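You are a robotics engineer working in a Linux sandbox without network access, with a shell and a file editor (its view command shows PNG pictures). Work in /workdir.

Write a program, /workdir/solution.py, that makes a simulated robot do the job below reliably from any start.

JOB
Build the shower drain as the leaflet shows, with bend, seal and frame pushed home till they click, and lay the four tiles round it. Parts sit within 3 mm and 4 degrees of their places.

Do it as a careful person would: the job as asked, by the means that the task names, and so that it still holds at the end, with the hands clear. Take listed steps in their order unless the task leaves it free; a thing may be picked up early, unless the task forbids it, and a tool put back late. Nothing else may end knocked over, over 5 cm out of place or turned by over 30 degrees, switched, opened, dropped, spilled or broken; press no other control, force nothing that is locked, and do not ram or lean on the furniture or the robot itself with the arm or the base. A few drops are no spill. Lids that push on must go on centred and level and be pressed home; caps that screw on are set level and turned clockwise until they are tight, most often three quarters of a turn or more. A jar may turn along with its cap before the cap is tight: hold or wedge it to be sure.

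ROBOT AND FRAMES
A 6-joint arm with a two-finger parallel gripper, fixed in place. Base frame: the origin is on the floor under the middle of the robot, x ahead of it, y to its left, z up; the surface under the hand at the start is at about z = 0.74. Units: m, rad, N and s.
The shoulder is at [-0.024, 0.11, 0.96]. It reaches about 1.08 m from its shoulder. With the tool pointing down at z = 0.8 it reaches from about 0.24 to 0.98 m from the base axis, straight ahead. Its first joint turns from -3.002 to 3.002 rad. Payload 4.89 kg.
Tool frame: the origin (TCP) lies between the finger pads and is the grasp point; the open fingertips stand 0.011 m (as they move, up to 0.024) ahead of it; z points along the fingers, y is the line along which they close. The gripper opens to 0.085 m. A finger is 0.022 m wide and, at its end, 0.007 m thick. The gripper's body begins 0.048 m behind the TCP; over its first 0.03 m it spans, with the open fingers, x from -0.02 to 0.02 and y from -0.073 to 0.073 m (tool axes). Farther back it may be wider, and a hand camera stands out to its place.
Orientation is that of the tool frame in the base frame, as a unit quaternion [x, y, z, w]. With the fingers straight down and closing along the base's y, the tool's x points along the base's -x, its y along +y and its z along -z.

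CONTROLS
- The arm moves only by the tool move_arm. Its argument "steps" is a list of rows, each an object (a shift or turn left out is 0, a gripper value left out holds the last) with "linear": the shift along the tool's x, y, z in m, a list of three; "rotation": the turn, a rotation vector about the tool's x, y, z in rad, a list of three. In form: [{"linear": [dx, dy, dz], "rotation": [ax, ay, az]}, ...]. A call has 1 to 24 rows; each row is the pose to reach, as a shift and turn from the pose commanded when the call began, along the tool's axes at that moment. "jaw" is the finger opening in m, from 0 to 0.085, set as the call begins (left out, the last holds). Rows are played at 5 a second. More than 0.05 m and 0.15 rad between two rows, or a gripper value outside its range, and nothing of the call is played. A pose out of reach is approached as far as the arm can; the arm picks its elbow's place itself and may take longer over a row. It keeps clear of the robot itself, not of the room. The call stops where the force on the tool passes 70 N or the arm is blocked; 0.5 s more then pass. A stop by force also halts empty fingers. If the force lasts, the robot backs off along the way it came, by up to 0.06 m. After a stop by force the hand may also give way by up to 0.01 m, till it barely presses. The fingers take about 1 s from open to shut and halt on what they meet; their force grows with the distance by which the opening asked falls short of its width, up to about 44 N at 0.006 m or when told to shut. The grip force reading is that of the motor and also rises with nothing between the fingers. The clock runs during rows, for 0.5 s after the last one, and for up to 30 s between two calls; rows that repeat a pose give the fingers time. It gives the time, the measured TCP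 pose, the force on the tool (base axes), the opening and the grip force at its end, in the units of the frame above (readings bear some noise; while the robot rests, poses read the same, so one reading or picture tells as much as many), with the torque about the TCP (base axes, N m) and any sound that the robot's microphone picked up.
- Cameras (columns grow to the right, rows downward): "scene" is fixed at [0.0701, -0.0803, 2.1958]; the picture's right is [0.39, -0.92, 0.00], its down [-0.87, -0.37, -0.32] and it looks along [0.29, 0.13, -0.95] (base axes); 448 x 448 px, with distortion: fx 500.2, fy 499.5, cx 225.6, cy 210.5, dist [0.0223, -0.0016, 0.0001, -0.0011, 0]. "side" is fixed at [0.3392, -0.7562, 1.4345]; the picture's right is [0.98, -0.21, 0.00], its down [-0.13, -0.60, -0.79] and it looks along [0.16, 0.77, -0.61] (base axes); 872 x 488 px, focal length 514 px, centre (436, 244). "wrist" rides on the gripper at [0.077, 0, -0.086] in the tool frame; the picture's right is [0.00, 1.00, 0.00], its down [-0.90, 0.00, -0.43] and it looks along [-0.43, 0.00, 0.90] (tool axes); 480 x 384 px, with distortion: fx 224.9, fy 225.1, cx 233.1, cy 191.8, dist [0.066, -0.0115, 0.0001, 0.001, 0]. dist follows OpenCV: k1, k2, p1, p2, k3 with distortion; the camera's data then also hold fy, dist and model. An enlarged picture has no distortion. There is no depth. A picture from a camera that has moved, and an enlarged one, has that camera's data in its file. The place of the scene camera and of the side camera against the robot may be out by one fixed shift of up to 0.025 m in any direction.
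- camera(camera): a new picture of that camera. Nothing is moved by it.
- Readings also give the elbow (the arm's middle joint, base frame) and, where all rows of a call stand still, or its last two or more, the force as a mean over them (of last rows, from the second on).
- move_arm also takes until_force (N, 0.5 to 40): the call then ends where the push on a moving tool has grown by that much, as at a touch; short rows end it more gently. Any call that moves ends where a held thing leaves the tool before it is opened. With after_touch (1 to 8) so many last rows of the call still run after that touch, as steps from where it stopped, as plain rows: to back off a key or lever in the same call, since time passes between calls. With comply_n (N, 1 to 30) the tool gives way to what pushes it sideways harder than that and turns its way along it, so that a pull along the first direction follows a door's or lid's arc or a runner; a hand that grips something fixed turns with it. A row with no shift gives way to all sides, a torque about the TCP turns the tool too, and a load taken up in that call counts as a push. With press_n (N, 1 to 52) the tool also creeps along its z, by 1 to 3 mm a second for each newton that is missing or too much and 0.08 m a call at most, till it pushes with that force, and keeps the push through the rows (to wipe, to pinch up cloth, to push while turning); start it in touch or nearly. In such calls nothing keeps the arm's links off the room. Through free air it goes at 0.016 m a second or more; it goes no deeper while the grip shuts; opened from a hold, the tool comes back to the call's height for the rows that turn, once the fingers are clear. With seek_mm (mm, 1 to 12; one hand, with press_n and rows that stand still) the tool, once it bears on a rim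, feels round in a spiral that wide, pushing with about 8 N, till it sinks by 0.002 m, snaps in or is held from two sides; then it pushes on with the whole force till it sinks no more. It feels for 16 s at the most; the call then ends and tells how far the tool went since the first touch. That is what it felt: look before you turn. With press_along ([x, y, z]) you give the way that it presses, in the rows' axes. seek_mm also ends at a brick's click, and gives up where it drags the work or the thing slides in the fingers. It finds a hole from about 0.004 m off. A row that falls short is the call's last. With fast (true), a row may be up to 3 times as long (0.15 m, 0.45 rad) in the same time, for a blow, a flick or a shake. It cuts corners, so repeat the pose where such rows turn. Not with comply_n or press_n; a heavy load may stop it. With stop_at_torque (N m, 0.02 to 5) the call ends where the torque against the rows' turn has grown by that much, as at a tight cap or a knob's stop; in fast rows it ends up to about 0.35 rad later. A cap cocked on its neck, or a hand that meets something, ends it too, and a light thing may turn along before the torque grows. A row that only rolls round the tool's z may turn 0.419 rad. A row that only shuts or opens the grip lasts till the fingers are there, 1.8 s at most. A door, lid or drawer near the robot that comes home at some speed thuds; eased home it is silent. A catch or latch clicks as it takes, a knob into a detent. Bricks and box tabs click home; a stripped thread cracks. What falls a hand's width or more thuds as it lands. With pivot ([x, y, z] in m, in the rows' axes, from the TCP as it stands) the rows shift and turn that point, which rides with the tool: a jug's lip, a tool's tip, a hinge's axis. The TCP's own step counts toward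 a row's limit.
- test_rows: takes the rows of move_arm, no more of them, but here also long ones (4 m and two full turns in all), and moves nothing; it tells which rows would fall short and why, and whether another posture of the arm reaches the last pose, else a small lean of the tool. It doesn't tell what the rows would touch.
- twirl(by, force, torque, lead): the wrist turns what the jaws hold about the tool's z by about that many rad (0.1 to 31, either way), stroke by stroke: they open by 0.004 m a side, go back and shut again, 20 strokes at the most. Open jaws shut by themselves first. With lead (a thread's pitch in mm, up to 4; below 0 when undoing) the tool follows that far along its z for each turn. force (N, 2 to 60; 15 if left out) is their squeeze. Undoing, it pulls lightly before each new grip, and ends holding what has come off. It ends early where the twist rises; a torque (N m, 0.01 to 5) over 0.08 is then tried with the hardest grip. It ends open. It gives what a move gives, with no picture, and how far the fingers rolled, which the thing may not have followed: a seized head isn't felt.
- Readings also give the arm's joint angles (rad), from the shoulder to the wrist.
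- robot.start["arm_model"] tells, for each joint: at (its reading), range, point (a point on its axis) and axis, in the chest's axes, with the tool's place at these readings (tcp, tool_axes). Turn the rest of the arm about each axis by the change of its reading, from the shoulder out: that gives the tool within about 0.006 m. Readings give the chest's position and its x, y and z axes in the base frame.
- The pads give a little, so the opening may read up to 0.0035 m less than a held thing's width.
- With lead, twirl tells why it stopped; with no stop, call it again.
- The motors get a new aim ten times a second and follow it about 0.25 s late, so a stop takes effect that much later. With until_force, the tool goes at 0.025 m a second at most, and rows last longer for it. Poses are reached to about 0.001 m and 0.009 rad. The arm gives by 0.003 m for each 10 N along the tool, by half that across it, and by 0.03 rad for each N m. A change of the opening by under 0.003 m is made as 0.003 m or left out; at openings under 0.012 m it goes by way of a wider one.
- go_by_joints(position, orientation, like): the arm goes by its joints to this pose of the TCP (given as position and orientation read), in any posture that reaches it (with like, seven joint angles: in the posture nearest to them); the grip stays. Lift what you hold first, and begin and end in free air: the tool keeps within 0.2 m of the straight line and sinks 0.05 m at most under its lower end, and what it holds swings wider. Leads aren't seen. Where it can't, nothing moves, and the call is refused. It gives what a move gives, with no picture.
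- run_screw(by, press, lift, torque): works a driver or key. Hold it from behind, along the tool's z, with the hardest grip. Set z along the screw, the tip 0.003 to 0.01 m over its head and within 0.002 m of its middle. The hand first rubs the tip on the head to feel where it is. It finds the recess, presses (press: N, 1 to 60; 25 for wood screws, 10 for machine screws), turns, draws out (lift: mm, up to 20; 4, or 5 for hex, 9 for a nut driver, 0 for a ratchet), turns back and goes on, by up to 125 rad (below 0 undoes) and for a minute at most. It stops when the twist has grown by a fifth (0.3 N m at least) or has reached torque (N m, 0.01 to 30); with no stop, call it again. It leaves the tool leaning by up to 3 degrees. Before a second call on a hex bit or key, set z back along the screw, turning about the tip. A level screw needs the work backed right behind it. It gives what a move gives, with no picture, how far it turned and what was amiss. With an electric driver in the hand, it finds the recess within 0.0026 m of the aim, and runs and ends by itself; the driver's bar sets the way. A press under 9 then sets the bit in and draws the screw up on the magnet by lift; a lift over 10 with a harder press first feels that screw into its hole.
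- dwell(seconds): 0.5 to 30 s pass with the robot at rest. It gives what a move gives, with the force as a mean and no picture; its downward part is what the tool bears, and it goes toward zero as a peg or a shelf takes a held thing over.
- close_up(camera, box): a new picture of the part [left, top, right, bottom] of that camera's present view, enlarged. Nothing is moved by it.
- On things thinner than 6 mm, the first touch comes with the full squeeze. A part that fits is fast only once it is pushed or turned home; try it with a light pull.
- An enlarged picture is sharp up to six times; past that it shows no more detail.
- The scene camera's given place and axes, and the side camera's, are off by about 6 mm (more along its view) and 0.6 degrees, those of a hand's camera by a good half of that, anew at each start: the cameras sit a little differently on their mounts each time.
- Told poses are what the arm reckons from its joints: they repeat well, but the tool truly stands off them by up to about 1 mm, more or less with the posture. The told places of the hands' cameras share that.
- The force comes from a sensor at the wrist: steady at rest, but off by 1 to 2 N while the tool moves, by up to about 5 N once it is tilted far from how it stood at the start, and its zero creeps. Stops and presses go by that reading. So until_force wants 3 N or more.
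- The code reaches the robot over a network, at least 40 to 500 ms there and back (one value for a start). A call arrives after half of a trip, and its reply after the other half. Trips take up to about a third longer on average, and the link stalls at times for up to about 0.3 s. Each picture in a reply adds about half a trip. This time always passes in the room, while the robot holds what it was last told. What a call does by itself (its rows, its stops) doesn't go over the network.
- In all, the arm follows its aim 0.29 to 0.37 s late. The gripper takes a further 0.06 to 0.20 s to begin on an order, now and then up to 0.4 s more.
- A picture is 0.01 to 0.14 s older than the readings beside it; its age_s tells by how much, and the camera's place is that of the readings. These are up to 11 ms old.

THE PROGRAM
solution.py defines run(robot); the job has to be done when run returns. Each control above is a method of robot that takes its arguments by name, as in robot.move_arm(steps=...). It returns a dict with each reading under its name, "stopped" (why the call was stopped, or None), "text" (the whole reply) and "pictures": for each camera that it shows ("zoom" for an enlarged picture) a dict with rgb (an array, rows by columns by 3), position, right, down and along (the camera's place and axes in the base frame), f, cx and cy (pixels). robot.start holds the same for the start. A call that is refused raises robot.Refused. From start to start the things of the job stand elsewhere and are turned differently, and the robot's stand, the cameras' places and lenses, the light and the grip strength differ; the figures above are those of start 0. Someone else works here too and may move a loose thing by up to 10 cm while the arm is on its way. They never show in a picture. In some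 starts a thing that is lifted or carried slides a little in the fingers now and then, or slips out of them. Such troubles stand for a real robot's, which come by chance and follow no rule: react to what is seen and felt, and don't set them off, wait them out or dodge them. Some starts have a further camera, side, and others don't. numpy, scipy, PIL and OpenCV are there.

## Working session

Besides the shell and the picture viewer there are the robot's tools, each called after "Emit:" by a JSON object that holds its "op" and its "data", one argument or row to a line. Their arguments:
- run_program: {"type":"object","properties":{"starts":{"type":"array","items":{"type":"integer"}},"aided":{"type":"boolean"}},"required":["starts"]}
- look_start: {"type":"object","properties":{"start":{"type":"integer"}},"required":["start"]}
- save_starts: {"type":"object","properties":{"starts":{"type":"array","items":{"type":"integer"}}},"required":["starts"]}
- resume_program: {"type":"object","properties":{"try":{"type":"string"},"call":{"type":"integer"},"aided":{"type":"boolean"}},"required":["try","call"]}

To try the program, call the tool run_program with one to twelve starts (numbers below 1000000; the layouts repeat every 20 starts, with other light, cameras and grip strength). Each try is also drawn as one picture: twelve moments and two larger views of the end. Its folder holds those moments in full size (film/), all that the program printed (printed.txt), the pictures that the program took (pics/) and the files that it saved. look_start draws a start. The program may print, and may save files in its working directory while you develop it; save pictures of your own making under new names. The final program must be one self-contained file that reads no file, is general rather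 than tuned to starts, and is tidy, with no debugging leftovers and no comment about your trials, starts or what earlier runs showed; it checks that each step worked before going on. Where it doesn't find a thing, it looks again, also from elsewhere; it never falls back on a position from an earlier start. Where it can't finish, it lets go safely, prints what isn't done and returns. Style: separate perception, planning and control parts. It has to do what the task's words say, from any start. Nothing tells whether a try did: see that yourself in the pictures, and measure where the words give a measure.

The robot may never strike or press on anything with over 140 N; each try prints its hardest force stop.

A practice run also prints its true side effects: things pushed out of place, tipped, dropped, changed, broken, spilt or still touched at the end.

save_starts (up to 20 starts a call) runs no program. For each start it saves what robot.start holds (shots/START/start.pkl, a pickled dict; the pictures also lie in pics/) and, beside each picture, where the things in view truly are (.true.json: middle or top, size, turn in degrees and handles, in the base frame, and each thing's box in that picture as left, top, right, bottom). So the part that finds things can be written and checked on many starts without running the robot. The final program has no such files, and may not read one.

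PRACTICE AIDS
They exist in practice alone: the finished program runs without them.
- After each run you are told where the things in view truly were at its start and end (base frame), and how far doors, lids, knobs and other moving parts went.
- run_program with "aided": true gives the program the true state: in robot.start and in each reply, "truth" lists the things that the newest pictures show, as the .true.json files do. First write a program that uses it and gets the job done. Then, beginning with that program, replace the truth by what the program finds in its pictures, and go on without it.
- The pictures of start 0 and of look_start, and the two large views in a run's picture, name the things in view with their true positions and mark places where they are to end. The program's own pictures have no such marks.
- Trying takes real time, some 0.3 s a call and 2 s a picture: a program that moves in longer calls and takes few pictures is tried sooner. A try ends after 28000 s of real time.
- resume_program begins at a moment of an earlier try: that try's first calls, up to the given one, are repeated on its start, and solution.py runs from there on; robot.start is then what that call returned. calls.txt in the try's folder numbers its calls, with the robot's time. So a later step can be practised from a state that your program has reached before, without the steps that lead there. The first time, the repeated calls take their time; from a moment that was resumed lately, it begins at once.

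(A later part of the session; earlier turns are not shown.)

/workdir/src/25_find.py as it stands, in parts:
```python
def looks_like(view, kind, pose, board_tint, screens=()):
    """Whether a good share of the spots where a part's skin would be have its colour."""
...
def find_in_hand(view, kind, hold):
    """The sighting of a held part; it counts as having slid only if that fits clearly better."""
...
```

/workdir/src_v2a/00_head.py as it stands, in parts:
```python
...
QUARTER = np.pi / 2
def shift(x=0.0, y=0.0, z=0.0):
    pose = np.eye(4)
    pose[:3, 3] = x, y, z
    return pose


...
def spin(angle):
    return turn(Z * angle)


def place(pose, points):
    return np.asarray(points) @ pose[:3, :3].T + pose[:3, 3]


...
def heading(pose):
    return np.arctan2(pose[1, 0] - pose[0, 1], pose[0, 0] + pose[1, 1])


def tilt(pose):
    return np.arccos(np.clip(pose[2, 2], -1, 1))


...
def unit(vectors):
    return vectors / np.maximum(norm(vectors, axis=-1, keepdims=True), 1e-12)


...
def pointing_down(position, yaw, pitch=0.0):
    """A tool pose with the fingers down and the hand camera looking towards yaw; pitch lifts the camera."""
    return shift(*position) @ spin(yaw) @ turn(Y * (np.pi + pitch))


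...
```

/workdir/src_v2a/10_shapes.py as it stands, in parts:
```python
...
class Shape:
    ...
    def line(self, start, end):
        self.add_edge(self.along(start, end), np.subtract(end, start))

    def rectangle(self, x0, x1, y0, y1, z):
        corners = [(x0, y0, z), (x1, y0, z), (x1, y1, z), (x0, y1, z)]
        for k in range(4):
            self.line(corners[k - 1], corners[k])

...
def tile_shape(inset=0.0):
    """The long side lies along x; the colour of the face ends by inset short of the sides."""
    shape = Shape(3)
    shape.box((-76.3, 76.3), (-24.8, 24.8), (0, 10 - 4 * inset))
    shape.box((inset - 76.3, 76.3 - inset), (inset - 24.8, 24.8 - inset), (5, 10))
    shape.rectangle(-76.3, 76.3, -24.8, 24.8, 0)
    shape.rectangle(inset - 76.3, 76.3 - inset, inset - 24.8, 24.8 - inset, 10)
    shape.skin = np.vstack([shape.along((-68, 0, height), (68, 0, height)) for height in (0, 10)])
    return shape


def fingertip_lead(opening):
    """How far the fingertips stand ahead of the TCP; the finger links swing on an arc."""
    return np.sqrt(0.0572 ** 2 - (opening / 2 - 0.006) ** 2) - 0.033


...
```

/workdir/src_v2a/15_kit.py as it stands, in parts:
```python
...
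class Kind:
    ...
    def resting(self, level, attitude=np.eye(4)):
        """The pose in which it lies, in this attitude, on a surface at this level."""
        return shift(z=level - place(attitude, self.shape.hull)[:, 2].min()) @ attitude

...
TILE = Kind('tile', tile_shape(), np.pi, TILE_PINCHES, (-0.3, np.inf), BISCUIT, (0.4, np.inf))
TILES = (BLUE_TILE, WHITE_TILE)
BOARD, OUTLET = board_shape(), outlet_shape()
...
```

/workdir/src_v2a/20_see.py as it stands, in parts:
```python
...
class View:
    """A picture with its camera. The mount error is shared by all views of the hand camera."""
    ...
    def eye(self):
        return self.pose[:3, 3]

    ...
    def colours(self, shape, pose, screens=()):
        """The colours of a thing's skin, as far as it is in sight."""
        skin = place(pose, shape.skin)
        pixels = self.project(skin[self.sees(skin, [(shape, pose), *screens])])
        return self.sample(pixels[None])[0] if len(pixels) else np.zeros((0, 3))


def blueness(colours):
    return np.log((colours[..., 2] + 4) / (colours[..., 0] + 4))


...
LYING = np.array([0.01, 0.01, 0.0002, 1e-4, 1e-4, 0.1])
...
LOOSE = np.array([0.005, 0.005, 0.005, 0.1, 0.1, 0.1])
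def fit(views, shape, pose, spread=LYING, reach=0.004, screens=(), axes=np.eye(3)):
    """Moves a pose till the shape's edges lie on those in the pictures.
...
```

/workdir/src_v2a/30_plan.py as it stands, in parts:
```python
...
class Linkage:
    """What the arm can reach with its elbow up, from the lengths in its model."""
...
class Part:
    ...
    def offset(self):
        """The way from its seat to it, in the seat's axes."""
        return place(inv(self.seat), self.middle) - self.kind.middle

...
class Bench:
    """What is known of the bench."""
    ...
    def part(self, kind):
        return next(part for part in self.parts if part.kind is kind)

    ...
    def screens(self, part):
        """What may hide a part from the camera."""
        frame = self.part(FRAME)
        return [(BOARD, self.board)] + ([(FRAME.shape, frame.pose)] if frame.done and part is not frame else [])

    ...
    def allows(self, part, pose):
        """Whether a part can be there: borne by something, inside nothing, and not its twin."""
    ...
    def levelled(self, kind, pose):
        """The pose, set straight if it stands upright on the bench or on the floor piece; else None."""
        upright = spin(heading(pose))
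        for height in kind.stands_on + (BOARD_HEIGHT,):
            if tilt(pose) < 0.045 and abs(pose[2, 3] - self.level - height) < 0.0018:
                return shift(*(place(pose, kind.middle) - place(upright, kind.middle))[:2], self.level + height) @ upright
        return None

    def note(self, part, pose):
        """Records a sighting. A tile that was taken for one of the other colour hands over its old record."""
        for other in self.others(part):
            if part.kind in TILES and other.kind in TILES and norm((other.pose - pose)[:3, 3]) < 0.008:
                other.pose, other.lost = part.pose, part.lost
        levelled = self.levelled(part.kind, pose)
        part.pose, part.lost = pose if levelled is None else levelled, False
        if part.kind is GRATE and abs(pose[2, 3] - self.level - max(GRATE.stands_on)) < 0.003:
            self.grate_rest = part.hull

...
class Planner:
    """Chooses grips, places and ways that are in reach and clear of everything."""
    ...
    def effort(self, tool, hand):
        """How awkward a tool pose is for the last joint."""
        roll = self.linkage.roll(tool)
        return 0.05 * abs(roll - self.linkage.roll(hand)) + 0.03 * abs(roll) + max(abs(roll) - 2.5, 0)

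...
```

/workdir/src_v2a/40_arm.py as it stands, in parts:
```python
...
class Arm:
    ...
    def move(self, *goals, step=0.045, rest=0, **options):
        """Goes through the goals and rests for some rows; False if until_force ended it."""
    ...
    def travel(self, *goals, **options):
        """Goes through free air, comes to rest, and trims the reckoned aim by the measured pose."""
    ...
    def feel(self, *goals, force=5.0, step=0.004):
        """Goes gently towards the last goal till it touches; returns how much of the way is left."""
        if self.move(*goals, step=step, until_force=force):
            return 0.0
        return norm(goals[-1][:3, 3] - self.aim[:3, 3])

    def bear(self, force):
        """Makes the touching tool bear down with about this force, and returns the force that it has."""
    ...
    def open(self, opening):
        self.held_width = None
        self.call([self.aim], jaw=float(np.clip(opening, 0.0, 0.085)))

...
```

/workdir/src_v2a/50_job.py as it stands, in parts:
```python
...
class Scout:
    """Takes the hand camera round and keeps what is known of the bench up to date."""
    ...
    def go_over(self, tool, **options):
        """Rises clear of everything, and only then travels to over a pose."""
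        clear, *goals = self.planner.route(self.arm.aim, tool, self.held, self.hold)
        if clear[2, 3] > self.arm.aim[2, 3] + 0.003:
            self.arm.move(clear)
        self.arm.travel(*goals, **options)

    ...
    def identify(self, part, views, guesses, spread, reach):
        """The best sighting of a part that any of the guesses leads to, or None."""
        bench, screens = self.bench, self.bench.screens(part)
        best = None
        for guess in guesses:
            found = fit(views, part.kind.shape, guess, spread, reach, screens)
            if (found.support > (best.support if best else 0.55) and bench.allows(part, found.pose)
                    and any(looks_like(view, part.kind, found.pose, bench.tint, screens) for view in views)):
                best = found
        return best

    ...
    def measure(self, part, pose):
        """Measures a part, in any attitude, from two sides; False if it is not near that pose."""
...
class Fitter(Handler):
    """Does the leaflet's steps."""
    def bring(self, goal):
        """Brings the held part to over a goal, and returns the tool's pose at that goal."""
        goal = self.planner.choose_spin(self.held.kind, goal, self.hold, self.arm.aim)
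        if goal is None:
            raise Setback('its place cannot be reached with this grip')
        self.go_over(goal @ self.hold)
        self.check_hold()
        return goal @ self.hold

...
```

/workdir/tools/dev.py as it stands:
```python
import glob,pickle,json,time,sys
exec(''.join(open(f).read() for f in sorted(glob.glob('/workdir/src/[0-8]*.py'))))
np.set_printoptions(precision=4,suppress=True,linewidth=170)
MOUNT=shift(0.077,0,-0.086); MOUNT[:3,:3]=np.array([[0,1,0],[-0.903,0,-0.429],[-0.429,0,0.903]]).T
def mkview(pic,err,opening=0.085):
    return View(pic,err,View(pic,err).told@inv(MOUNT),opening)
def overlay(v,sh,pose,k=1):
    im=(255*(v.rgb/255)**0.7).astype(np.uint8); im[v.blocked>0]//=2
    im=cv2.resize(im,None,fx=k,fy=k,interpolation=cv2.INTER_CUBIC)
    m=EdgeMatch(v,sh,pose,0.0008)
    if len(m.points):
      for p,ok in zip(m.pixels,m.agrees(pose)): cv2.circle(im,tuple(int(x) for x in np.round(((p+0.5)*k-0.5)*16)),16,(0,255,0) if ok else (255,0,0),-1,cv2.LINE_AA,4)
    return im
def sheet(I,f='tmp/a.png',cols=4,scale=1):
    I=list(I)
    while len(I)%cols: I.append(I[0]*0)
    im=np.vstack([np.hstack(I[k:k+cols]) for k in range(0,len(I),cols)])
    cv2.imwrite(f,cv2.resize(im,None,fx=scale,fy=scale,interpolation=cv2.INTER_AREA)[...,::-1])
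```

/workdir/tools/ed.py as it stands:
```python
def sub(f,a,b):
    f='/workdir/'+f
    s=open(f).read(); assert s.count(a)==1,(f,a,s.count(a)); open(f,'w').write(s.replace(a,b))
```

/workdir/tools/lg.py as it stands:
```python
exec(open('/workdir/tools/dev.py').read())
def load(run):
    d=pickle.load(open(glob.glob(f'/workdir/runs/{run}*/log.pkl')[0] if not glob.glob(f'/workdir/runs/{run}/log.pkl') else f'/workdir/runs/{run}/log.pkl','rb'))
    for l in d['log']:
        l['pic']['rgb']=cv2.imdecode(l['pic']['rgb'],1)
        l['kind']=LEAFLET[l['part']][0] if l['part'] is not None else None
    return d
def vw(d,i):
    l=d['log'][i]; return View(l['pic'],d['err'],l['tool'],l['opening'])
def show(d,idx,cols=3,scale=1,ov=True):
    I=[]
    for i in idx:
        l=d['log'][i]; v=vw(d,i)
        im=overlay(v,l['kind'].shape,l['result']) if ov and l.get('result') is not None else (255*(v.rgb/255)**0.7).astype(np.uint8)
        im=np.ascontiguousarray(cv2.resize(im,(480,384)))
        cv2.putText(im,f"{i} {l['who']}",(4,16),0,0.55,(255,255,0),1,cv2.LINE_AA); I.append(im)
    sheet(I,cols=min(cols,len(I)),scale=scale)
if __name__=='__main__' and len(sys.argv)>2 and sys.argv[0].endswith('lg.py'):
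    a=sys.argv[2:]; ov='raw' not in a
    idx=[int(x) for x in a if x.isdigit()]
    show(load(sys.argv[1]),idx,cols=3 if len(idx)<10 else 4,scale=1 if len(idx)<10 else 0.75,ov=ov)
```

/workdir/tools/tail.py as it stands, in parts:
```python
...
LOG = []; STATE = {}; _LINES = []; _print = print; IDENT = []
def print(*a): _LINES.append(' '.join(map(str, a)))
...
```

View /workdir/runs/013_start5/film.png

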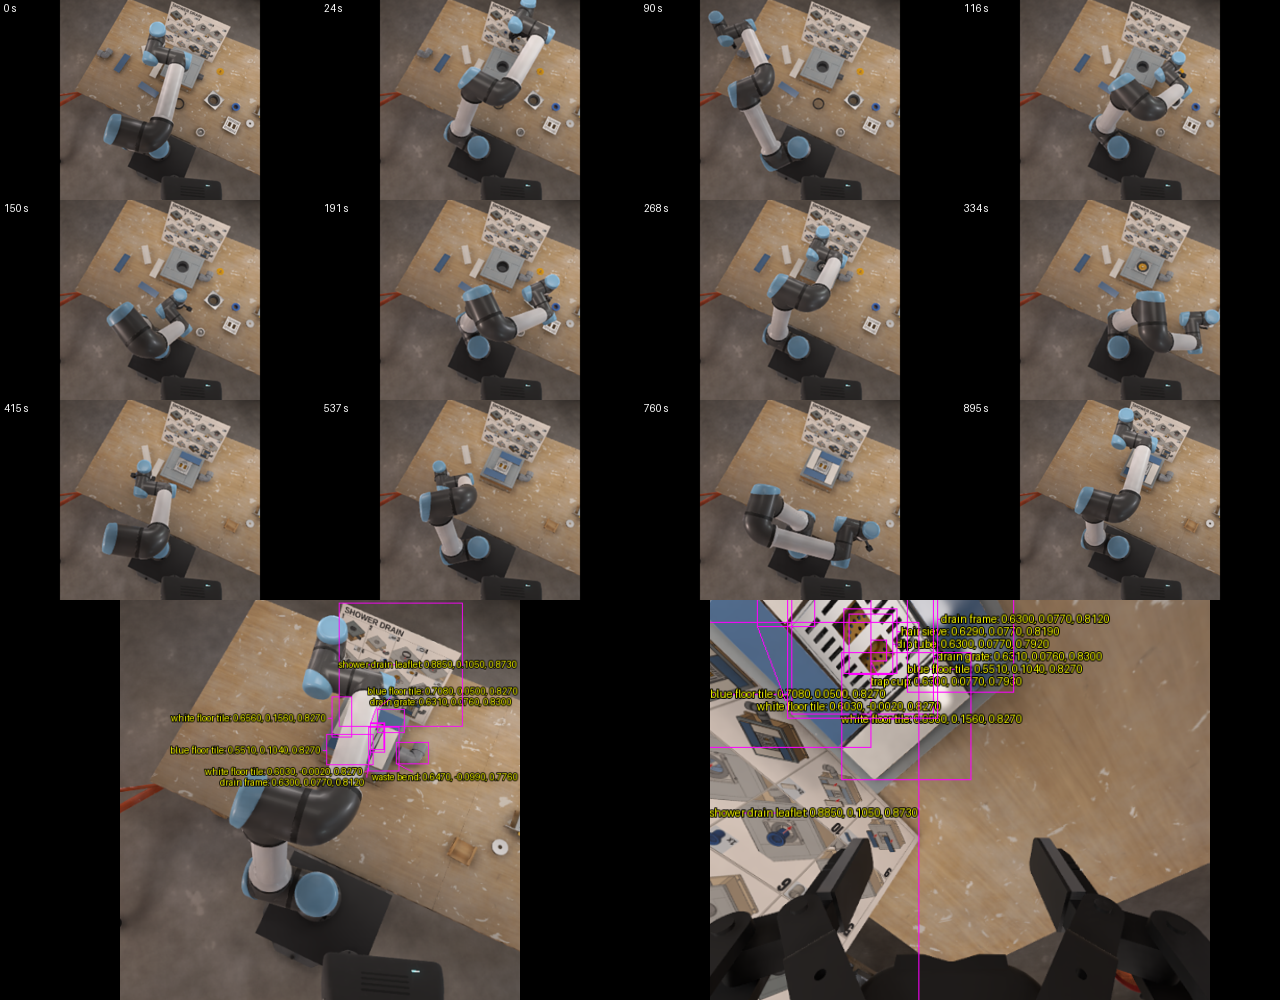

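```bash
cd /workdir && cat >> tools/lg.py <<'EOF'
def bench_at(d,i):
    l=d['log'][i]; b=Bench(d['board'],d['tint'])
    for p,pose,dn in zip(b.parts,l['poses'],l['done']): p.pose=pose; p.done=dn; p.lost=pose is None
    b.views=[vw(d,k) for k,m in enumerate(d['log']) if m['who']=='overview' and m['poses'] is not None][:7]
    return b,Planner(b,Linkage(d['start'])),(b.parts[l['part']] if l['part'] is not None else None)
EOF
cat > tmp/s2.py <<'EOF'
exec(open('tools/lg.py').read())
d=load('013_start5'); I=[]
for i in (58,75,79,84):
    b,pl,p=bench_at(d,i); V=[vw(d,i-1),vw(d,i)]
    f=fit(V,p.kind.shape,p.seat,LOOSE,0.004,b.screens(p)); q=Part(p.kind,p.seat,f.pose)
    print(i,f.support,q.offset*1000,b.allows(p,f.pose),[(looks_like(v,p.kind,f.pose,b.tint,b.screens(p)),round(float(np.median(c)/v.brightness),2),round(float(np.percentile(blueness(c),75)-b.tint),2)) for v in V for c in [v.colours(p.kind.shape,f.pose,b.screens(p))]])
    I+=[overlay(v,p.kind.shape,f.pose) for v in V]
sheet(I[:6],cols=3)
EOF
python3 tmp/s2.py; for s in 2 7; do echo == $s; cut -c1-170 runs/013_start$s/log.txt | sed 's/\[(\[.*//' | grep -v 'look_closely.* [01]\.[0-9][0-9] (' | grep -v 'grasp.*  fits' | grep -v 'left the tool'| grep -v take_stock; done
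```

```text
58 0.9265025343953657 [ 0.3763  0.5095 -0.6334] True [(np.True_, 0.84, 0.49), (np.True_, 0.85, 0.44)]
75 0.7389292795769992 [-0.1714 -0.3911 -0.374 ] True [(np.True_, 1.07, -0.11), (np.True_, 1.06, -0.11)]
79 0.8467957276368494 [-0.0092 -1.0471 -1.7577] False [(np.True_, 1.15, -0.11), (np.True_, 1.12, -0.11)]
84 0.8833443489755459 [ 0.1185 -1.044  -1.6144] False [(np.True_, 1.14, -0.1), (np.True_, 1.12, -0.11)]
== 2
  42.0 #28 p13 measure_board  True (780.3 26.2 822.9 h-90.2 t0.0) [-1.7  2.4  1.7  0.1  0.9 -0.5]
  92.0 #47 p22 measure bend 0.88 (634.7 540.6 766.1 h-87.6 t0.2) [0.88] 
 108.9 #55 p23 check_hold bend moved [-0.1 -0.5  0.1] [ 0.3 -0.   0.1] [0.93] w49.6 [ 0.7979 -0.1849  0.8804] 
 114.9 #59 p24 check_hold bend moved [ 0.3  0.2 -0. ] [-0.3 -0.  -0.1] [0.91] w49.6 [ 0.7969 -0.1846  0.7761] 
 118.6   #61 feel [0.7798, -0.1344, 0.7841] F[0.8, 5.1, 0.2] w49.6/47  row 7: touch
 122.1   #62 push_bend_home [0.7801, -0.1097, 0.7845] F[0.8, -45.3, -2.3] w49.6/46 snap 
 131.7 #70 p26 measure bend 0.87 OFF [-0.3  0.4  0.1] tw-0.1 t0.6 [0.87, 0.29] 
 150.0 #80 p28 check_hold seal moved [ 0.2 -1.3  0. ] [ 0.2  0.  -0. ] [0.95] w8.8 [0.7821 0.0256 0.8672] 
 158.8 #88 p30 measure seal 0.93 OFF [ 0.1 -0.2  1.6] tw0.0 t0.2 [0.93, 0.65] 
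 166.6   #91 feel [0.7809, 0.0261, 0.8409] F[-0.1, -0.2, 0.6] w64.4/0  row 7: touch
 170.1   #92 press_home [0.781, 0.0264, 0.8387] F[-11.5, 0.8, 49.4] w67.2/21 snap 
 172.2   #93 press_home [0.7811, 0.0259, 0.8393] F[-2.2, 0.8, 17.7] w64.8/6  
 178.6 #100 p32 measure seal 0.98 OFF [-0.1  0.   0.1] tw0.0 t0.1 [0.98, 0.98] 
 195.0 #110 p34 check_hold frame moved [-0.8 -1.1 -0. ] [-0.2  0.  -0.3] [0.89] w23.6 [0.7811 0.0255 0.8693] 
 205.3 #118 p36 measure frame 0.71 OFF [-0.3 -0.   1.4] tw1.3 t0.3 [0.71, 0.43] 
 210.6   #121 feel [0.7803, 0.0263, 0.8436] F[0.0, -0.3, 0.8] w64.4/0  row 7: touch
 214.2   #122 press_home [0.7806, 0.0264, 0.8416] F[-13.7, 2.1, 49.9] w66.4/21 snap 
 222.0 #129 p38 measure frame 0.83 OFF [ 0.   0.  -0.1] tw1.4 t0.3 [0.83, 0.83] 
 241.2 #139 p40 check_hold trap cup moved [ 0.1 -1.3  0. ] [-0. -0.  0.] [0.94] w9.6 [0.7796 0.025  0.8825] 
 254.1 #147 p42 measure trap cup 0.91 OFF [ 0.   0.4 -0.2] tw0.0 t0.9 [0.91, 0.91] 
 273.4 #157 p44 check_hold dip tube moved [-0.4 -0.5 -0. ] [ 0. -0.  0.] [0.98] w54.8 [0.7802 0.026  0.8702] 
 283.6 #165 p46 measure dip tube 0.93 OFF [0.1 0.1 0.6] tw0.0 t0.1 [0.93, 0.39] 
 300.4 #175 p48 check_hold sieve moved [-0.2 -0.7  0. ] [-0.1  0.   0. ] [0.99] w18.8 [0.7809 0.0258 0.8662] 
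 304.0   #177 feel [0.7809, 0.0267, 0.8511] F[-0.3, 0.2, -0.6] w18.8/49  row 7: touch
 305.8   #178 feel [0.7806, 0.0268, 0.8487] F[-0.6, 0.3, -0.4] w18.8/48  row 6: touch
 307.7   #179 feel [0.7804, 0.0264, 0.848] F[-0.7, 0.1, -0.6] w18.8/48  row 6: touch
 309.3   #180 feel [0.7807, 0.0272, 0.8496] F[-2.9, -1.1, 0.5] w18.8/49  row 5: touch
 311.1   #181 feel [0.7809, 0.0263, 0.8481] F[-5.0, 0.1, 0.5] w18.8/49  row 6: touch
 312.9   #182 feel [0.7803, 0.0275, 0.847] F[-0.7, -0.6, -0.2] w18.8/49  row 6: touch
 314.4   #183 feel [0.7811, 0.0273, 0.8485] F[-3.0, -1.6, -0.1] w18.8/49  row 4: touch
 316.1   #184 feel [0.7809, 0.0265, 0.8483] F[-0.8, 0.3, -0.8] w18.8/49  row 5: touch
 317.8   #185 feel [0.7806, 0.0268, 0.8481] F[-0.5, -0.2, 0.0] w18.8/50  row 5: touch
 319.4   #186 feel [0.7809, 0.0262, 0.8488] F[-1.9, 2.3, -1.3] w18.8/49  row 5: touch
 323.2 #190 p49 check_hold sieve moved [-0.1 -0.1 -0.3] [ -0.3 -10.6  -0. ] [0.97, 0.79, 0.78] w18.8 [0.7803 0.0259 0.8669] 
 329.2   #192 feel [0.784, 0.0254, 0.8418] F[-0.5, 0.4, 1.0] w18.8/49  row 7: touch
 335.2 #198 p51 measure sieve 0.90 OFF [ 0.4 -0.3  0.2] tw0.0 t1.1 [0.9, 0.89] 
 353.1 #208 p53 check_hold grate moved [-0.5 -0.8  0. ] [ 0.1 -0.   0.1] [0.96] w12.0 [0.7809 0.0257 0.8664] 
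 366.6 #218 p55 measure grate 1.00 OFF [0.4 0.3 1. ] tw1.5 t0.2 [1.0, 1.0] 
 386.3 #229 p57 check_hold blue tile moved [-0.   0.2  0. ] [ 0.  -0.   0.2] [0.88] w50.0 [ 8.727e-01 -7.000e-04  8.710e-01] 
 408.3 #243 p59 measure blue tile 0.95 OFF [ 0.6 -1.  -0.4] tw-0.2 t1.1 [0.95, 0.92] 
 424.9 #253 p61 check_hold blue tile moved [ 0.1 -0.   0. ] [0.1 0.  0.2] [0.93] w50.0 [0.6886 0.0527 0.8712] 
 446.2 #267 p63 measure blue tile 0.83 OFF [ 0.8 -0.3 -0.7] tw0.2 t0.2 [0.83, 0.82] 
 464.1 #277 p65 check_hold white tile moved [-0.3 -0.6 -1.3] [0.1 1.5 0.3] [0.94, 0.74] w50.0 [ 0.7537 -0.0662  0.8741] 
 467.9   #279 feel [0.753, -0.0651, 0.8477] F[0.1, -0.2, -0.2] w50.0/47  row 6: touch
 485.8 #291 p67 measure white tile 0.94 OFF [ 0.7 -0.8 -0.7] tw-0.1 t2.7 [0.94, 0.76] 
 492.3   #294 feel [0.7546, -0.0517, 0.845] F[0.3, -0.2, 1.2] w80.4/0  row 13: touch
       bear 6.6
 497.2 #298 p67 drag   [-0.7 -0.1]
 501.6 #303 p69 measure white tile 0.99 OFF [ 0.6 -0.7 -0.2] tw-0.1 t0.2 [0.99, 0.98] 
 520.2 #313 p71 check_hold white tile moved [-0.2 -0.5 -0. ] [0. 0. 0.] [1.0] w50.0 [0.8073 0.1173 0.8719] 
 523.9   #315 feel [0.8071, 0.119, 0.8451] F[-0.7, 0.2, -0.5] w50.0/48  row 6: touch
 542.9 #327 p73 measure white tile 0.78 OFF [-0.1 -0.9 -0.1] tw0.1 t0.3 [0.78, 0.78] 
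 547.7 #331 p75 measure bend 0.87 OFF [-0.4  0.4 -0.2] tw-0.0 t0.9 [0.87, 0.86] 
 552.4 #335 p77 measure grate 0.98 OFF [ 0.7  0.6 -0.4] tw1.5 t0.4 [0.98, 0.96] 
 556.9 #339 p79 measure blue tile 0.93 OFF [ 0.4 -0.7 -0.1] tw-0.0 t1.3 [0.93, 0.92] 
 560.8 #343 p81 measure blue tile 0.84 OFF [ 1.  -0.6  0.1] tw0.3 t0.7 [0.84, 0.84] 
 565.3 #347 p83 measure white tile 0.93 OFF [ 0.9 -0.9 -0.3] tw0.1 t0.3 [0.93, 0.92] 
 570.0 #351 p85 measure white tile 0.89 OFF [-0.3 -0.8 -0. ] tw0.1 t0.4 [0.89, 0.88] 
The drain is built and the tiles are laid.
real 595 s cpu 49 s
== 7
  46.3 #28 p13 measure_board  True (780.5 76.1 822.9 h-90.0 t0.0) [-0.1  1.8  0.7  3.4  5.2  2. ]
 121.0 #55 p21 set_aside dip tube  (700.3 -299.5 740.9 h-14.9 t0.0) False
 132.6 #62 p23 measure bend 0.88 (630.2 597.6 766.2 h-79.2 t0.6) [0.88] 
 150.9 #71 p24 check_hold bend moved [-0.4 -0.   0.1] [ 0.2 -0.  -0.4] [0.87, 0.87, 0.86] w49.7 [ 0.7977 -0.1345  0.8806] 
 161.6 #75 p25 check_hold bend moved [0.1 0.1 0.1] [0.6 0.  0.5] [0.87] w49.7 [ 0.798  -0.1351  0.7769] 
 166.1   #77 feel [0.7805, -0.0805, 0.7852] F[-0.1, -0.3, -0.1] w49.7/47  row 8: touch
 169.8   #78 push_bend_home [0.7807, -0.059, 0.7856] F[1.5, -49.2, -2.7] w49.7/46 snap 
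 180.5 #86 p27 measure bend 0.86 OFF [-0.5  0.1 -0.4] tw-0.1 t0.7 [0.86, 0.23] 
 198.0 #96 p29 check_hold seal moved [ 1.1 -0.9  0. ] [0.2 0.  0. ] [0.85] w8.4 [0.7814 0.0754 0.8675] 
 207.7 #104 p31 measure seal 0.88 OFF [ 0.2 -0.3  1.3] tw0.0 t0.2 [0.88, 0.58] 
 215.3   #107 feel [0.7812, 0.076, 0.8416] F[-0.1, 0.0, 0.4] w64.1/0  row 7: touch
 219.0   #108 press_home [0.7816, 0.0759, 0.8388] F[-11.1, 1.1, 50.3] w68.4/20 snap 
 220.4   #109 press_home [0.7815, 0.0759, 0.84] F[-2.6, 0.7, 18.4] w65.3/6  
 227.5 #116 p33 measure seal 0.96 OFF [-0.2 -0.2  0. ] tw0.0 t0.1 [0.96, 0.96] 
 246.3 #126 p35 check_hold frame moved [-0. -0.  0.] [-0.5 -0.  -0.4] [0.83, 0.79, 0.74] w23.5 [0.7804 0.0764 0.8692] 
 261.6 #134 p37 measure frame 0.78 OFF [-0.1 -0.2  1.3] tw-1.2 t0.5 [0.78, 0.43] 
 267.4   #137 feel [0.7804, 0.0759, 0.8441] F[0.2, -0.1, 1.0] w64.1/0  row 7: touch
 271.1   #138 press_home [0.7809, 0.0766, 0.841] F[-11.0, 1.0, 49.8] w68.4/23 snap 
 273.1   #139 press_home [0.7811, 0.0765, 0.8432] F[-2.5, 0.7, 19.3] w62.4/6  
 280.3 #146 p39 measure frame 0.83 OFF [ 0.2 -0.  -0.1] tw-1.1 t0.4 [0.83, 0.83] 
 300.0 #156 p41 check_hold trap cup moved [ 0.6 -0.9 -0. ] [ 0.2 -0.   0. ] [0.93] w10.1 [0.78   0.0756 0.8814] 
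 313.1 #164 p43 measure trap cup 0.98 OFF [ 0.2  0.2 -0.2] tw0.0 t0.2 [0.98, 0.98] 
 333.4 #174 p45 check_hold dip tube moved [-0.2 -0.6  0. ] [-0.3 -0.  -0. ] [0.97] w54.0 [0.7796 0.0758 0.871 ] 
 344.6 #182 p47 measure dip tube 0.95 OFF [-0.4 -0.   0.1] tw0.0 t0.1 [0.95, 0.41] 
 362.1 #192 p49 check_hold sieve moved [ 0.7 -1.3 -0. ] [-0.1 -0.   0. ] [0.98] w18.5 [0.78   0.0752 0.8663] 
 372.6 #200 p51 measure sieve 0.96 OFF [0.  0.5 0.3] tw0.0 t0.2 [0.96, 0.94] 
 391.5 #210 p53 check_hold grate moved [-0.1 -1.5 -0. ] [0.2 0.  0.1] [0.98] w12.0 [0.7807 0.0749 0.8678] 
 406.5 #220 p55 measure grate 0.99 OFF [0.7 0.1 0.3] tw-1.0 t0.4 [0.99, 0.94] 
 427.0 #230 p57 check_hold blue tile moved [-0.1 -0.6 -1.4] [0.1 0.4 0.2] [0.9, 0.62] w49.9 [0.8723 0.049  0.8732] 
 432.7   #233 feel [0.8732, 0.0486, 0.8458] F[0.1, -0.4, -0.5] w49.9/47  row 6: touch
 451.0 #245 p59 measure blue tile 0.87 OFF [-0.  -0.3 -0.5] tw0.0 t2.2 [0.87, 0.83] 
 463.6 #251 p60 grasp blue tile  NOFIT cost 1.33 lean 8 roll -0.38 w49.9
 475.1   #256 feel [0.4191, 0.4793, 0.7671] F[-0.1, -0.5, -1.2] w49.9/46  row 15: touch
 476.6 #257 p60 set_aside blue tile  (420.6 480.5 740.9 h29.9 t0.0) False
 496.5 #268 p62 check_hold blue tile moved [0.6 0.  0. ] [-0.  0.  0.] [0.96] w49.9 [0.6875 0.1026 0.8709] 
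 519.2 #282 p64 measure blue tile 0.81 OFF [ 2.8 -0.3 -0.5] tw0.5 t0.7 [0.81, 0.8] 
 526.3   #285 feel [0.7024, 0.0995, 0.8453] F[0.0, -0.6, -0.4] w80.4/0  row 13: touch
       bear 6.2
 530.2 #288 p64 drag   [0.3 2.8]
 535.3 #293 p66 measure blue tile 0.82 OFF [ 2.6 -0.4 -0.3] tw0.6 t0.8 [0.82, 0.81] 
 542.5   #296 feel [0.7022, 0.0994, 0.8454] F[0.5, -0.8, 0.4] w80.4/0  row 13: touch
       bear 6.2
 546.4 #299 p66 drag   [0.4 2.6]
 551.3 #304 p68 measure blue tile 0.78 OFF [ 2.2 -0.4 -0.5] tw0.5 t0.8 [0.78, 0.73] 
 558.7   #307 feel [0.7024, 0.1002, 0.8454] F[0.0, -0.8, -0.6] w80.4/0  row 14: touch
       bear 6.3
 562.6 #310 p68 drag   [0.4 2.2]
 567.6 #315 p70 measure blue tile 0.82 OFF [ 1.9 -0.4 -0.4] tw0.4 t0.7 [0.82, 0.73] 
 585.1 #325 p72 check_hold white tile moved [ 0.3 -0.9 -0. ] [ 0.  -0.  -0.2] [0.92] w49.9 [ 0.7541 -0.0172  0.8708] 
 609.2 #339 p74 measure white tile 0.94 OFF [ 1.7 -1.1 -0.8] tw-0.2 t2.6 [0.94, 0.94] 
 616.2   #342 feel [0.7563, -0.0023, 0.8457] F[0.5, -1.1, 0.1] w80.4/0  row 13: touch
       bear 6.2
 621.4 #346 p74 drag   [-1.7  0.3]
 626.3 #351 p76 measure white tile 0.99 OFF [ 1.9 -1.  -0.1] tw-0.3 t0.3 [0.99, 0.91] 
 633.6   #354 feel [0.7563, -0.0031, 0.8452] F[-0.4, -0.7, 0.4] w80.4/0  row 14: touch
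       bear 5.8
 637.4 #357 p76 drag   [-1.9  1. ]
 642.4 #362 p78 measure white tile 0.94 OFF [ 0.9 -0.5 -0.5] tw-0.3 t2.2 [0.94, 0.94] 
 662.0 #372 p80 check_hold white tile moved [ 0.1 -0.6 -0. ] [0. 0. 0.] [0.93] w49.9 [0.8069 0.167  0.8704] 
 684.8 #386 p82 measure white tile 0.89 OFF [-0.1  0.5 -0.3] tw-0.8 t1.0 [0.89, 0.88] 
 690.2 #390 p84 measure bend 0.85 OFF [-0.4 -0.  -0.3] tw-0.0 t0.6 [0.85, 0.85] 
 695.5 #394 p86 measure grate 0.98 OFF [ 0.6  0.7 -0.3] tw-1.0 t0.1 [0.98, 0.95] 
 700.7 #398 p88 measure blue tile 0.89 OFF [ 0.  -0.3 -0.4] tw0.3 t1.1 [0.89, 0.85] 
 705.2 #402 p90 measure blue tile 0.92 OFF [ 2.  -0.4 -0. ] tw-0.1 t0.4 [0.92, 0.86] 
 710.4 #406 p92 measure white tile 0.84 OFF [ 1.  -0.7 -0.2] tw-0.1 t0.1 [0.84, 0.84] 
 715.5 #410 p94 measure white tile 0.87 OFF [ 0.1  0.2 -0.3] tw-0.8 t0.4 [0.87, 0.86] 
The drain is built and the tiles are laid.
real 693 s cpu 60 s
```

View /workdir/tmp/a.png

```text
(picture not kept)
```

```bash
cd /workdir && cat > tmp/s3.py <<'EOF'
exec(open('tools/lg.py').read())
for run in sys.argv[1:]:
    d=load(run); out=[]
    for i,l in enumerate(d['log']):
        if l['who']=='check_hold':
            k=l['kind']; m=place(l['result'],k.middle); T=[np.array(t['centre']) for t in l['truth'] or [] if all(w in t['name'] for w in k.name.split())]
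            e=min(T,key=lambda c:norm(c-m))-m if T else np.zeros(3)*np.nan
            out.append('%d %s y%.2f e(%.1f %.1f %.1f)'%(i,k.name[-4:],1000*place(inv(l['tool']),m)[1],*(1000*e)))
    print(run,'; '.join(out))
EOF
python3 tmp/s3.py 013_start2 013_start5 013_start7; python3 tools/lg.py 013_start7 57 62 72 80 49 35
```

```text
013_start2 23 bend y-18.12 e(-0.9 0.9 -0.4); 24 bend y-17.94 e(0.1 1.6 -1.1); 28 seal y34.69 e(-1.1 1.4 -1.2); 34 rame y-38.87 e(-0.1 1.5 -0.3); 40  cup y-0.77 e(-0.6 1.0 -0.5); 44 tube y-0.67 e(-0.2 1.0 -0.2); 48 ieve y-0.64 e(0.1 1.2 -1.2); 49 ieve y-0.77 e(-0.3 1.1 -0.9); 53 rate y-1.06 e(-0.9 1.3 -1.4); 57 tile y-0.09 e(0.3 0.7 -1.0); 61 tile y0.07 e(0.4 0.3 -1.2); 65 tile y-0.40 e(0.3 0.2 -2.1); 71 tile y-0.41 e(-0.3 0.7 -0.9)
013_start5 23 bend y-16.93 e(0.6 -0.5 -0.6); 24 bend y-17.04 e(0.8 -0.1 -0.4); 28 seal y-34.63 e(0.9 0.4 -1.3); 34 rame y-38.13 e(0.7 0.1 -0.6); 40  cup y-0.11 e(0.7 0.6 -0.7); 44 tube y-0.12 e(-0.0 -0.1 -0.3); 48 ieve y0.23 e(0.5 -0.3 -1.1); 52 rate y-0.19 e(0.2 0.6 -1.5); 56 tile y-0.80 e(1.1 0.2 0.0); 68 tile y-0.83 e(0.5 -0.5 -0.9); 73 tile y0.28 e(1.0 0.1 -1.4); 77 tile y0.05 e(0.7 0.2 -0.9)
013_start7 24 bend y-17.54 e(0.3 0.5 -1.6); 25 bend y-17.48 e(0.0 1.1 -0.9); 29 seal y34.57 e(-0.4 0.6 -1.5); 35 rame y-38.64 e(-0.4 0.6 -1.2); 41  cup y-0.92 e(-1.0 1.4 -0.4); 45 tube y-1.22 e(-0.6 1.2 -1.0); 49 ieve y-1.21 e(-0.0 0.8 -1.3); 53 rate y-0.94 e(-0.7 1.1 -0.8); 57 tile y0.01 e(-0.3 2.0 -2.2); 62 tile y0.09 e(-0.5 -0.6 -0.9); 72 tile y-0.64 e(0.9 1.2 -0.8); 80 tile y-0.85 e(0.1 1.0 -0.4)
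```

View /workdir/tmp/a.png

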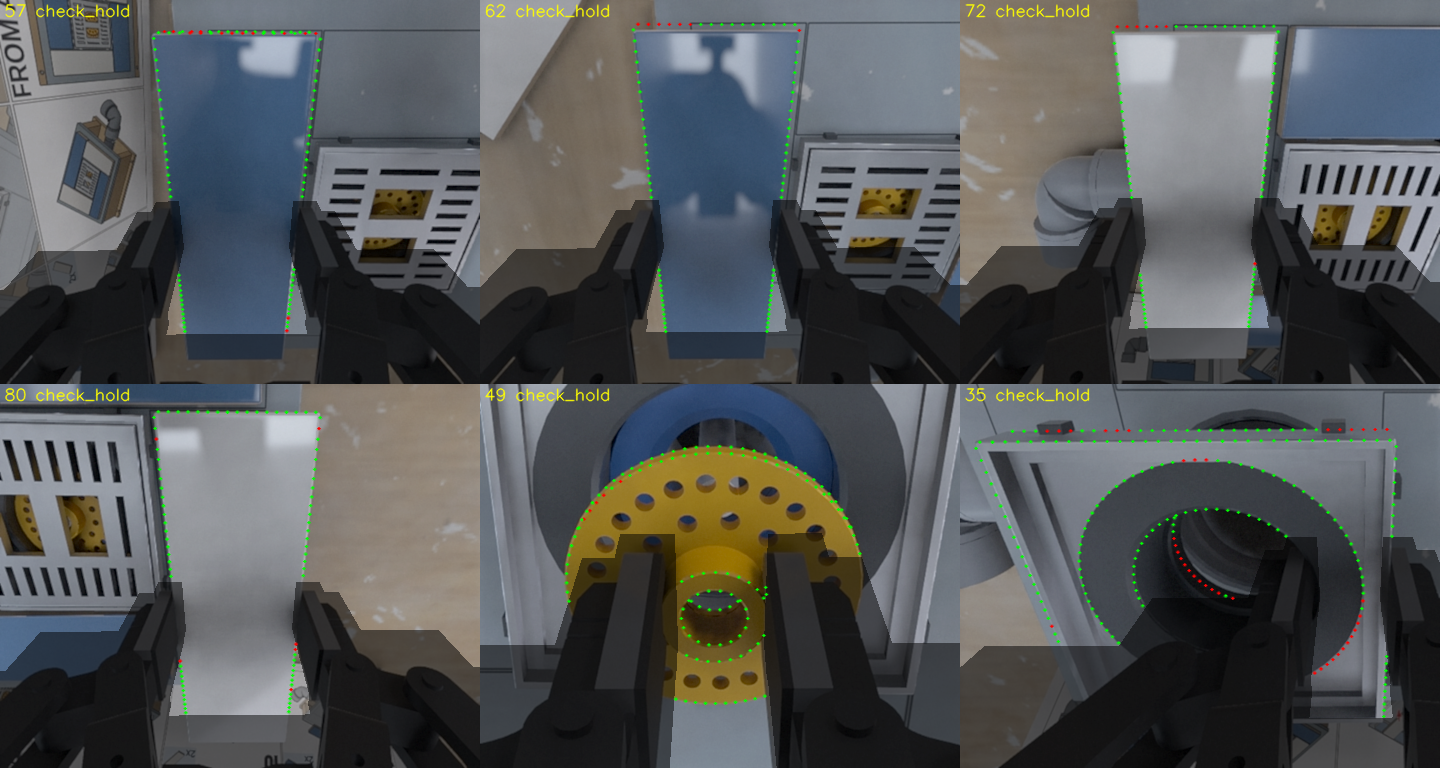

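```bash
cd /workdir && python3 - <<'EOF'
exec(open('/workdir/tools/ed.py').read())
sub('src/10_shapes.py','''    shape.rectangle(inset - 76.3, 76.3 - inset, inset - 24.8, 24.8 - inset, 10)
''','''    shape.rectangle(inset - 76.3, 76.3 - inset, inset - 24.8, 24.8 - inset, 10)
    shape.spacing = 2  # the short ends need more points, as they alone tell the place along x
    for end in (inset - 76.3, 76.3 - inset):
        shape.line((end, -23, 10), (end, 23, 10))
''')
sub('src/30_plan.py','''            if tilt(pose) < 0.045 and abs(pose[2, 3] - self.level - height) < 0.0018:
                return shift(*(place(pose, kind.middle) - place(upright, kind.middle))[:2], self.level + height) @ upright
''','''            upright = kind.resting(self.level + height, spin(heading(pose)))
            way = place(pose, kind.middle) - place(upright, kind.middle)
            if tilt(pose) < 0.08 and abs(way[2]) < 0.0025:
                return shift(*way[:2]) @ upright
''')
sub('src/30_plan.py','''        upright = spin(heading(pose))
        for height in kind.stands_on + (BOARD''','''        for height in kind.stands_on + (BOARD''')
sub('src/30_plan.py','''        levelled = self.levelled(part.kind, pose)
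        part.pose, part.lost = pose if levelled is None else levelled, False
''','''        part.pose, part.lost = pose, False
''')
sub('src/50_job.py','''            found = fit(views, part.kind.shape, guess, spread, reach, screens)
''','''            found = fit(views, part.kind.shape, guess, spread, reach, screens)
            if spread is LOOSE and (level := bench.levelled(part.kind, found.pose)) is not None:
                flat = fit(views, part.kind.shape, level, LYING, 0.002, screens)
                found = flat if flat.support > found.support - 0.15 else found
''')
sub('src/50_job.py','''        """The best sighting of a part that any of the guesses leads to, or None."""''','''        """The best sighting of a part that any of the guesses leads to, or None; lying flat is favoured."""''')
sub('src/50_job.py','''        self.go_over(goal @ self.hold)
''','''        self.go_over(goal @ self.hold @ shift(0.008))  # off the seat's edges, which look like the part's
''')
EOF
cat > tmp/s4.py <<'EOF'
exec(open('tools/lg.py').read())
S=Scout.__new__(Scout)
for run in sys.argv[1:]:
    d=load(run); out=[]
    for i,l in enumerate(d['log']):
        if l['who']=='measure' and l['kind'] in TILES and d['log'][i-1]['who']=='measure' and d['log'][i-1]['part']==l['part'] and l['n']-d['log'][i-1]['n']<4:
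            b,pl,p=bench_at(d,i); S.bench=b
            f=S.identify(p,[vw(d,i-1),vw(d,i)],[p.pose,p.seat],LOOSE,0.004)
            if f is None: out.append('%d none'%i); continue
            q=Part(p.kind,p.seat,f.pose); T=[np.array(t['centre']) for t in l['truth'] if 'tile' in t['name']]
            e=min(T,key=lambda c:norm(c-q.middle))-q.middle
            out.append('%d %.2f(%.1f %.1f t%.0f)e(%.1f %.1f)'%(i,f.support,*(q.offset[:2]*1000),np.degrees(tilt(f.pose)),*(e[:2]*1000)))
        if l['who']=='check_hold' and l['kind'] in TILES:
            f=find_in_hand(vw(d,i),l['kind'],l['hold']); m=place(f.pose,TILE.middle); T=[np.array(t['centre']) for t in l['truth'] if 'tile' in t['name']]
            out.append('H%d %.2f e(%.1f %.1f %.1f)'%(i,f.support,*(1000*(min(T,key=lambda c:norm(c-m))-m))))
    print(run,'; '.join(out))
EOF
python3 tmp/s4.py 013_start2 013_start5 013_start7
cat > tools/resume.py <<'EOF'

def _restore(self, run, i):
    d = pickle.load(open(f'/workdir/runs/{run}/log.pkl', 'rb')); l = d['log'][i]
    self.eye.mount_error[:] = d['err']; b = self.bench = Bench(d['board'], d['tint']); self.planner = Planner(b, self.linkage)
    for p, pose, dn in zip(b.parts, l['poses'], l['done']): p.pose = pose; p.done = p.clicked = dn; p.lost = pose is None
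    for m in [m for m in d['log'] if m['who'] == 'overview' and m['poses'] is not None][:7]:
        m['pic']['rgb'] = cv2.imdecode(m['pic']['rgb'], 1); b.views.append(View(m['pic'], self.eye.mount_error, m['tool'], m['opening'])); LOG.append(m)
    STATE['job'] = self
def _resume(run_name):
    global run
    inner = run
    def run(robot):
        robot.start.update(pickle.load(open(f'/workdir/runs/{run_name}/log.pkl', 'rb'))['start']); inner(robot)
EOF
cat > tmp/x1.py <<'EOF'
_resume('013_start7')
def build(self):
    _restore(self, '013_start7', 60); p = self.bench.parts[7]; p.done = False; arm = self.arm
    self.measure(p, p.pose)
    for opening, yaw, force, way in [(0.08, QUARTER, 7, (-8, 0)), (0.08, QUARTER, 7, (5, 0)), (0.08, QUARTER, 14, (-8, 0)), (0.08, QUARTER, 14, (5, 0)), (0.08, QUARTER, 7, (0, -8)), (0.08, QUARTER, 7, (0, 4)), (0.08, QUARTER, 14, (0, -4)),
                                     (0.03, 0, 7, (-8, 0)), (0.03, 0, 7, (4, 0)), (0.03, 0, 14, (4, 0))]:
        before = p.offset
        tools = [p.pose @ pointing_down((0.01 + fingertip_lead(opening)) * Z, y) for y in (yaw, yaw + np.pi)]
        tool = min(tools, key=lambda pose: self.planner.effort(pose, arm.aim))
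        self.go_over(tool, jaw=opening); arm.travel(shift(z=0.012) @ tool); arm.feel(shift(z=-0.012) @ tool, force=4, step=0.002); f = arm.bear(force)
        a, a0 = arm.aim, arm.pose; R = p.seat[:3, :3]; w = R @ np.r_[way, 0] / 1000; n = int(norm(way)); tr = []
        for k in range(1, n + 1):
            arm.move(shift(*w * k / n) @ a, rest=2); tr.append('%.1f:%.1f/%.0f' % ((arm.pose - a0)[:3, 3] @ unit(w) * 1000, -(arm.force - arm.idle_force) @ unit(w), (arm.force - arm.idle_force)[2]))
        arm.move(shift(z=0.015) @ arm.aim)
        self.measure(p, shift(*w * 0.5) @ p.pose)
        _print(opening, force, way, 'moved', np.round((p.offset - before)[:2] * 1000, 1), *tr)
Fitter.build = build
EOF
bash build.sh "tools/resume.py tmp/x1.py"; grep -n 'p60 look' runs/013_start7/log.txt | cut -c1-80
```

```text
013_start2 H57 0.90 e(0.3 0.7 -1.0); 59 0.84(0.4 -0.9 t0)e(-0.0 0.2); H61 0.94 e(0.4 0.3 -1.2); 63 0.87(0.9 -0.5 t0)e(-0.8 0.9); H65 1.00 e(0.2 0.4 -0.8); 67 0.96(0.8 -0.8 t0)e(-0.3 0.5); 69 0.97(0.5 -0.8 t0)e(-0.0 0.5); H71 1.00 e(-0.3 0.7 -0.9); 73 0.83(-0.1 -0.9 t0)e(-0.1 1.0); 79 0.93(0.4 -0.6 t0)e(0.2 0.2); 81 0.86(0.8 -0.7 t0)e(-0.7 0.8); 83 0.95(0.6 -0.9 t0)e(-0.2 0.6); 85 0.91(-0.1 -0.8 t0)e(-0.2 1.1)
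013_start5 H56 0.95 e(1.1 0.2 0.1); 58 0.93(-0.7 0.6 t0)e(1.3 0.2); 62 none; 67 none; H68 1.00 e(0.5 -0.5 -0.9); 70 0.90(0.1 -0.9 t0)e(0.6 0.5); H73 0.98 e(1.1 0.1 -1.4); 75 0.80(-0.2 -0.4 t0)e(0.5 -0.7); H77 0.93 e(0.7 0.2 -0.9); 79 0.77(0.2 -0.7 t0)e(0.4 0.3); 84 0.76(0.2 -0.7 t0)e(0.4 0.3); 87 0.79(0.3 -0.5 t0)e(0.5 0.5); 90 0.78(0.2 -0.5 t0)e(0.4 0.5); 94 none; 102 none; 118 none; 130 0.98(0.3 -0.6 t0)e(0.6 0.3); 136 0.90(-0.2 0.7 t0)e(1.5 -0.3); 138 0.96(0.3 -1.2 t0)e(0.9 0.7); 140 0.97(-0.3 -0.6 t0)e(0.6 -0.4); 142 0.98(0.3 -0.7 t0)e(0.5 0.3)
013_start7 H57 0.86 e(-0.5 2.2 -1.4); 59 0.81(-0.9 -0.1 t0)e(0.4 1.2); H62 0.93 e(-0.5 -0.6 -0.9); 64 0.84(2.8 -0.3 t0)e(-1.2 1.2); 66 0.80(2.4 -0.7 t0)e(-0.8 1.8); 68 0.81(2.1 -0.4 t0)e(-1.1 1.5); 70 0.85(1.9 -0.5 t0)e(-1.0 1.3); H72 0.86 e(1.0 1.2 -0.8); 74 0.94(1.8 -1.2 t0)e(-0.9 1.1); 76 0.94(1.8 -1.1 t0)e(-0.8 1.0); 78 0.94(1.0 -0.5 t0)e(-1.1 1.4); H80 0.94 e(0.1 1.0 -0.4); 82 0.90(-0.2 0.5 t0)e(-1.2 1.4); 88 0.91(-0.0 -0.4 t0)e(0.1 0.4); 90 0.91(2.2 -0.6 t0)e(-1.0 1.6); 92 0.84(1.1 -0.7 t0)e(-1.1 1.6); 94 0.89(-0.1 0.2 t0)e(-1.1 1.0)
52: 454.8 #247 p60 look_closely blue tile 0.93 (855.4 494.4 746.0 h2.4 t0.0) [0.
```

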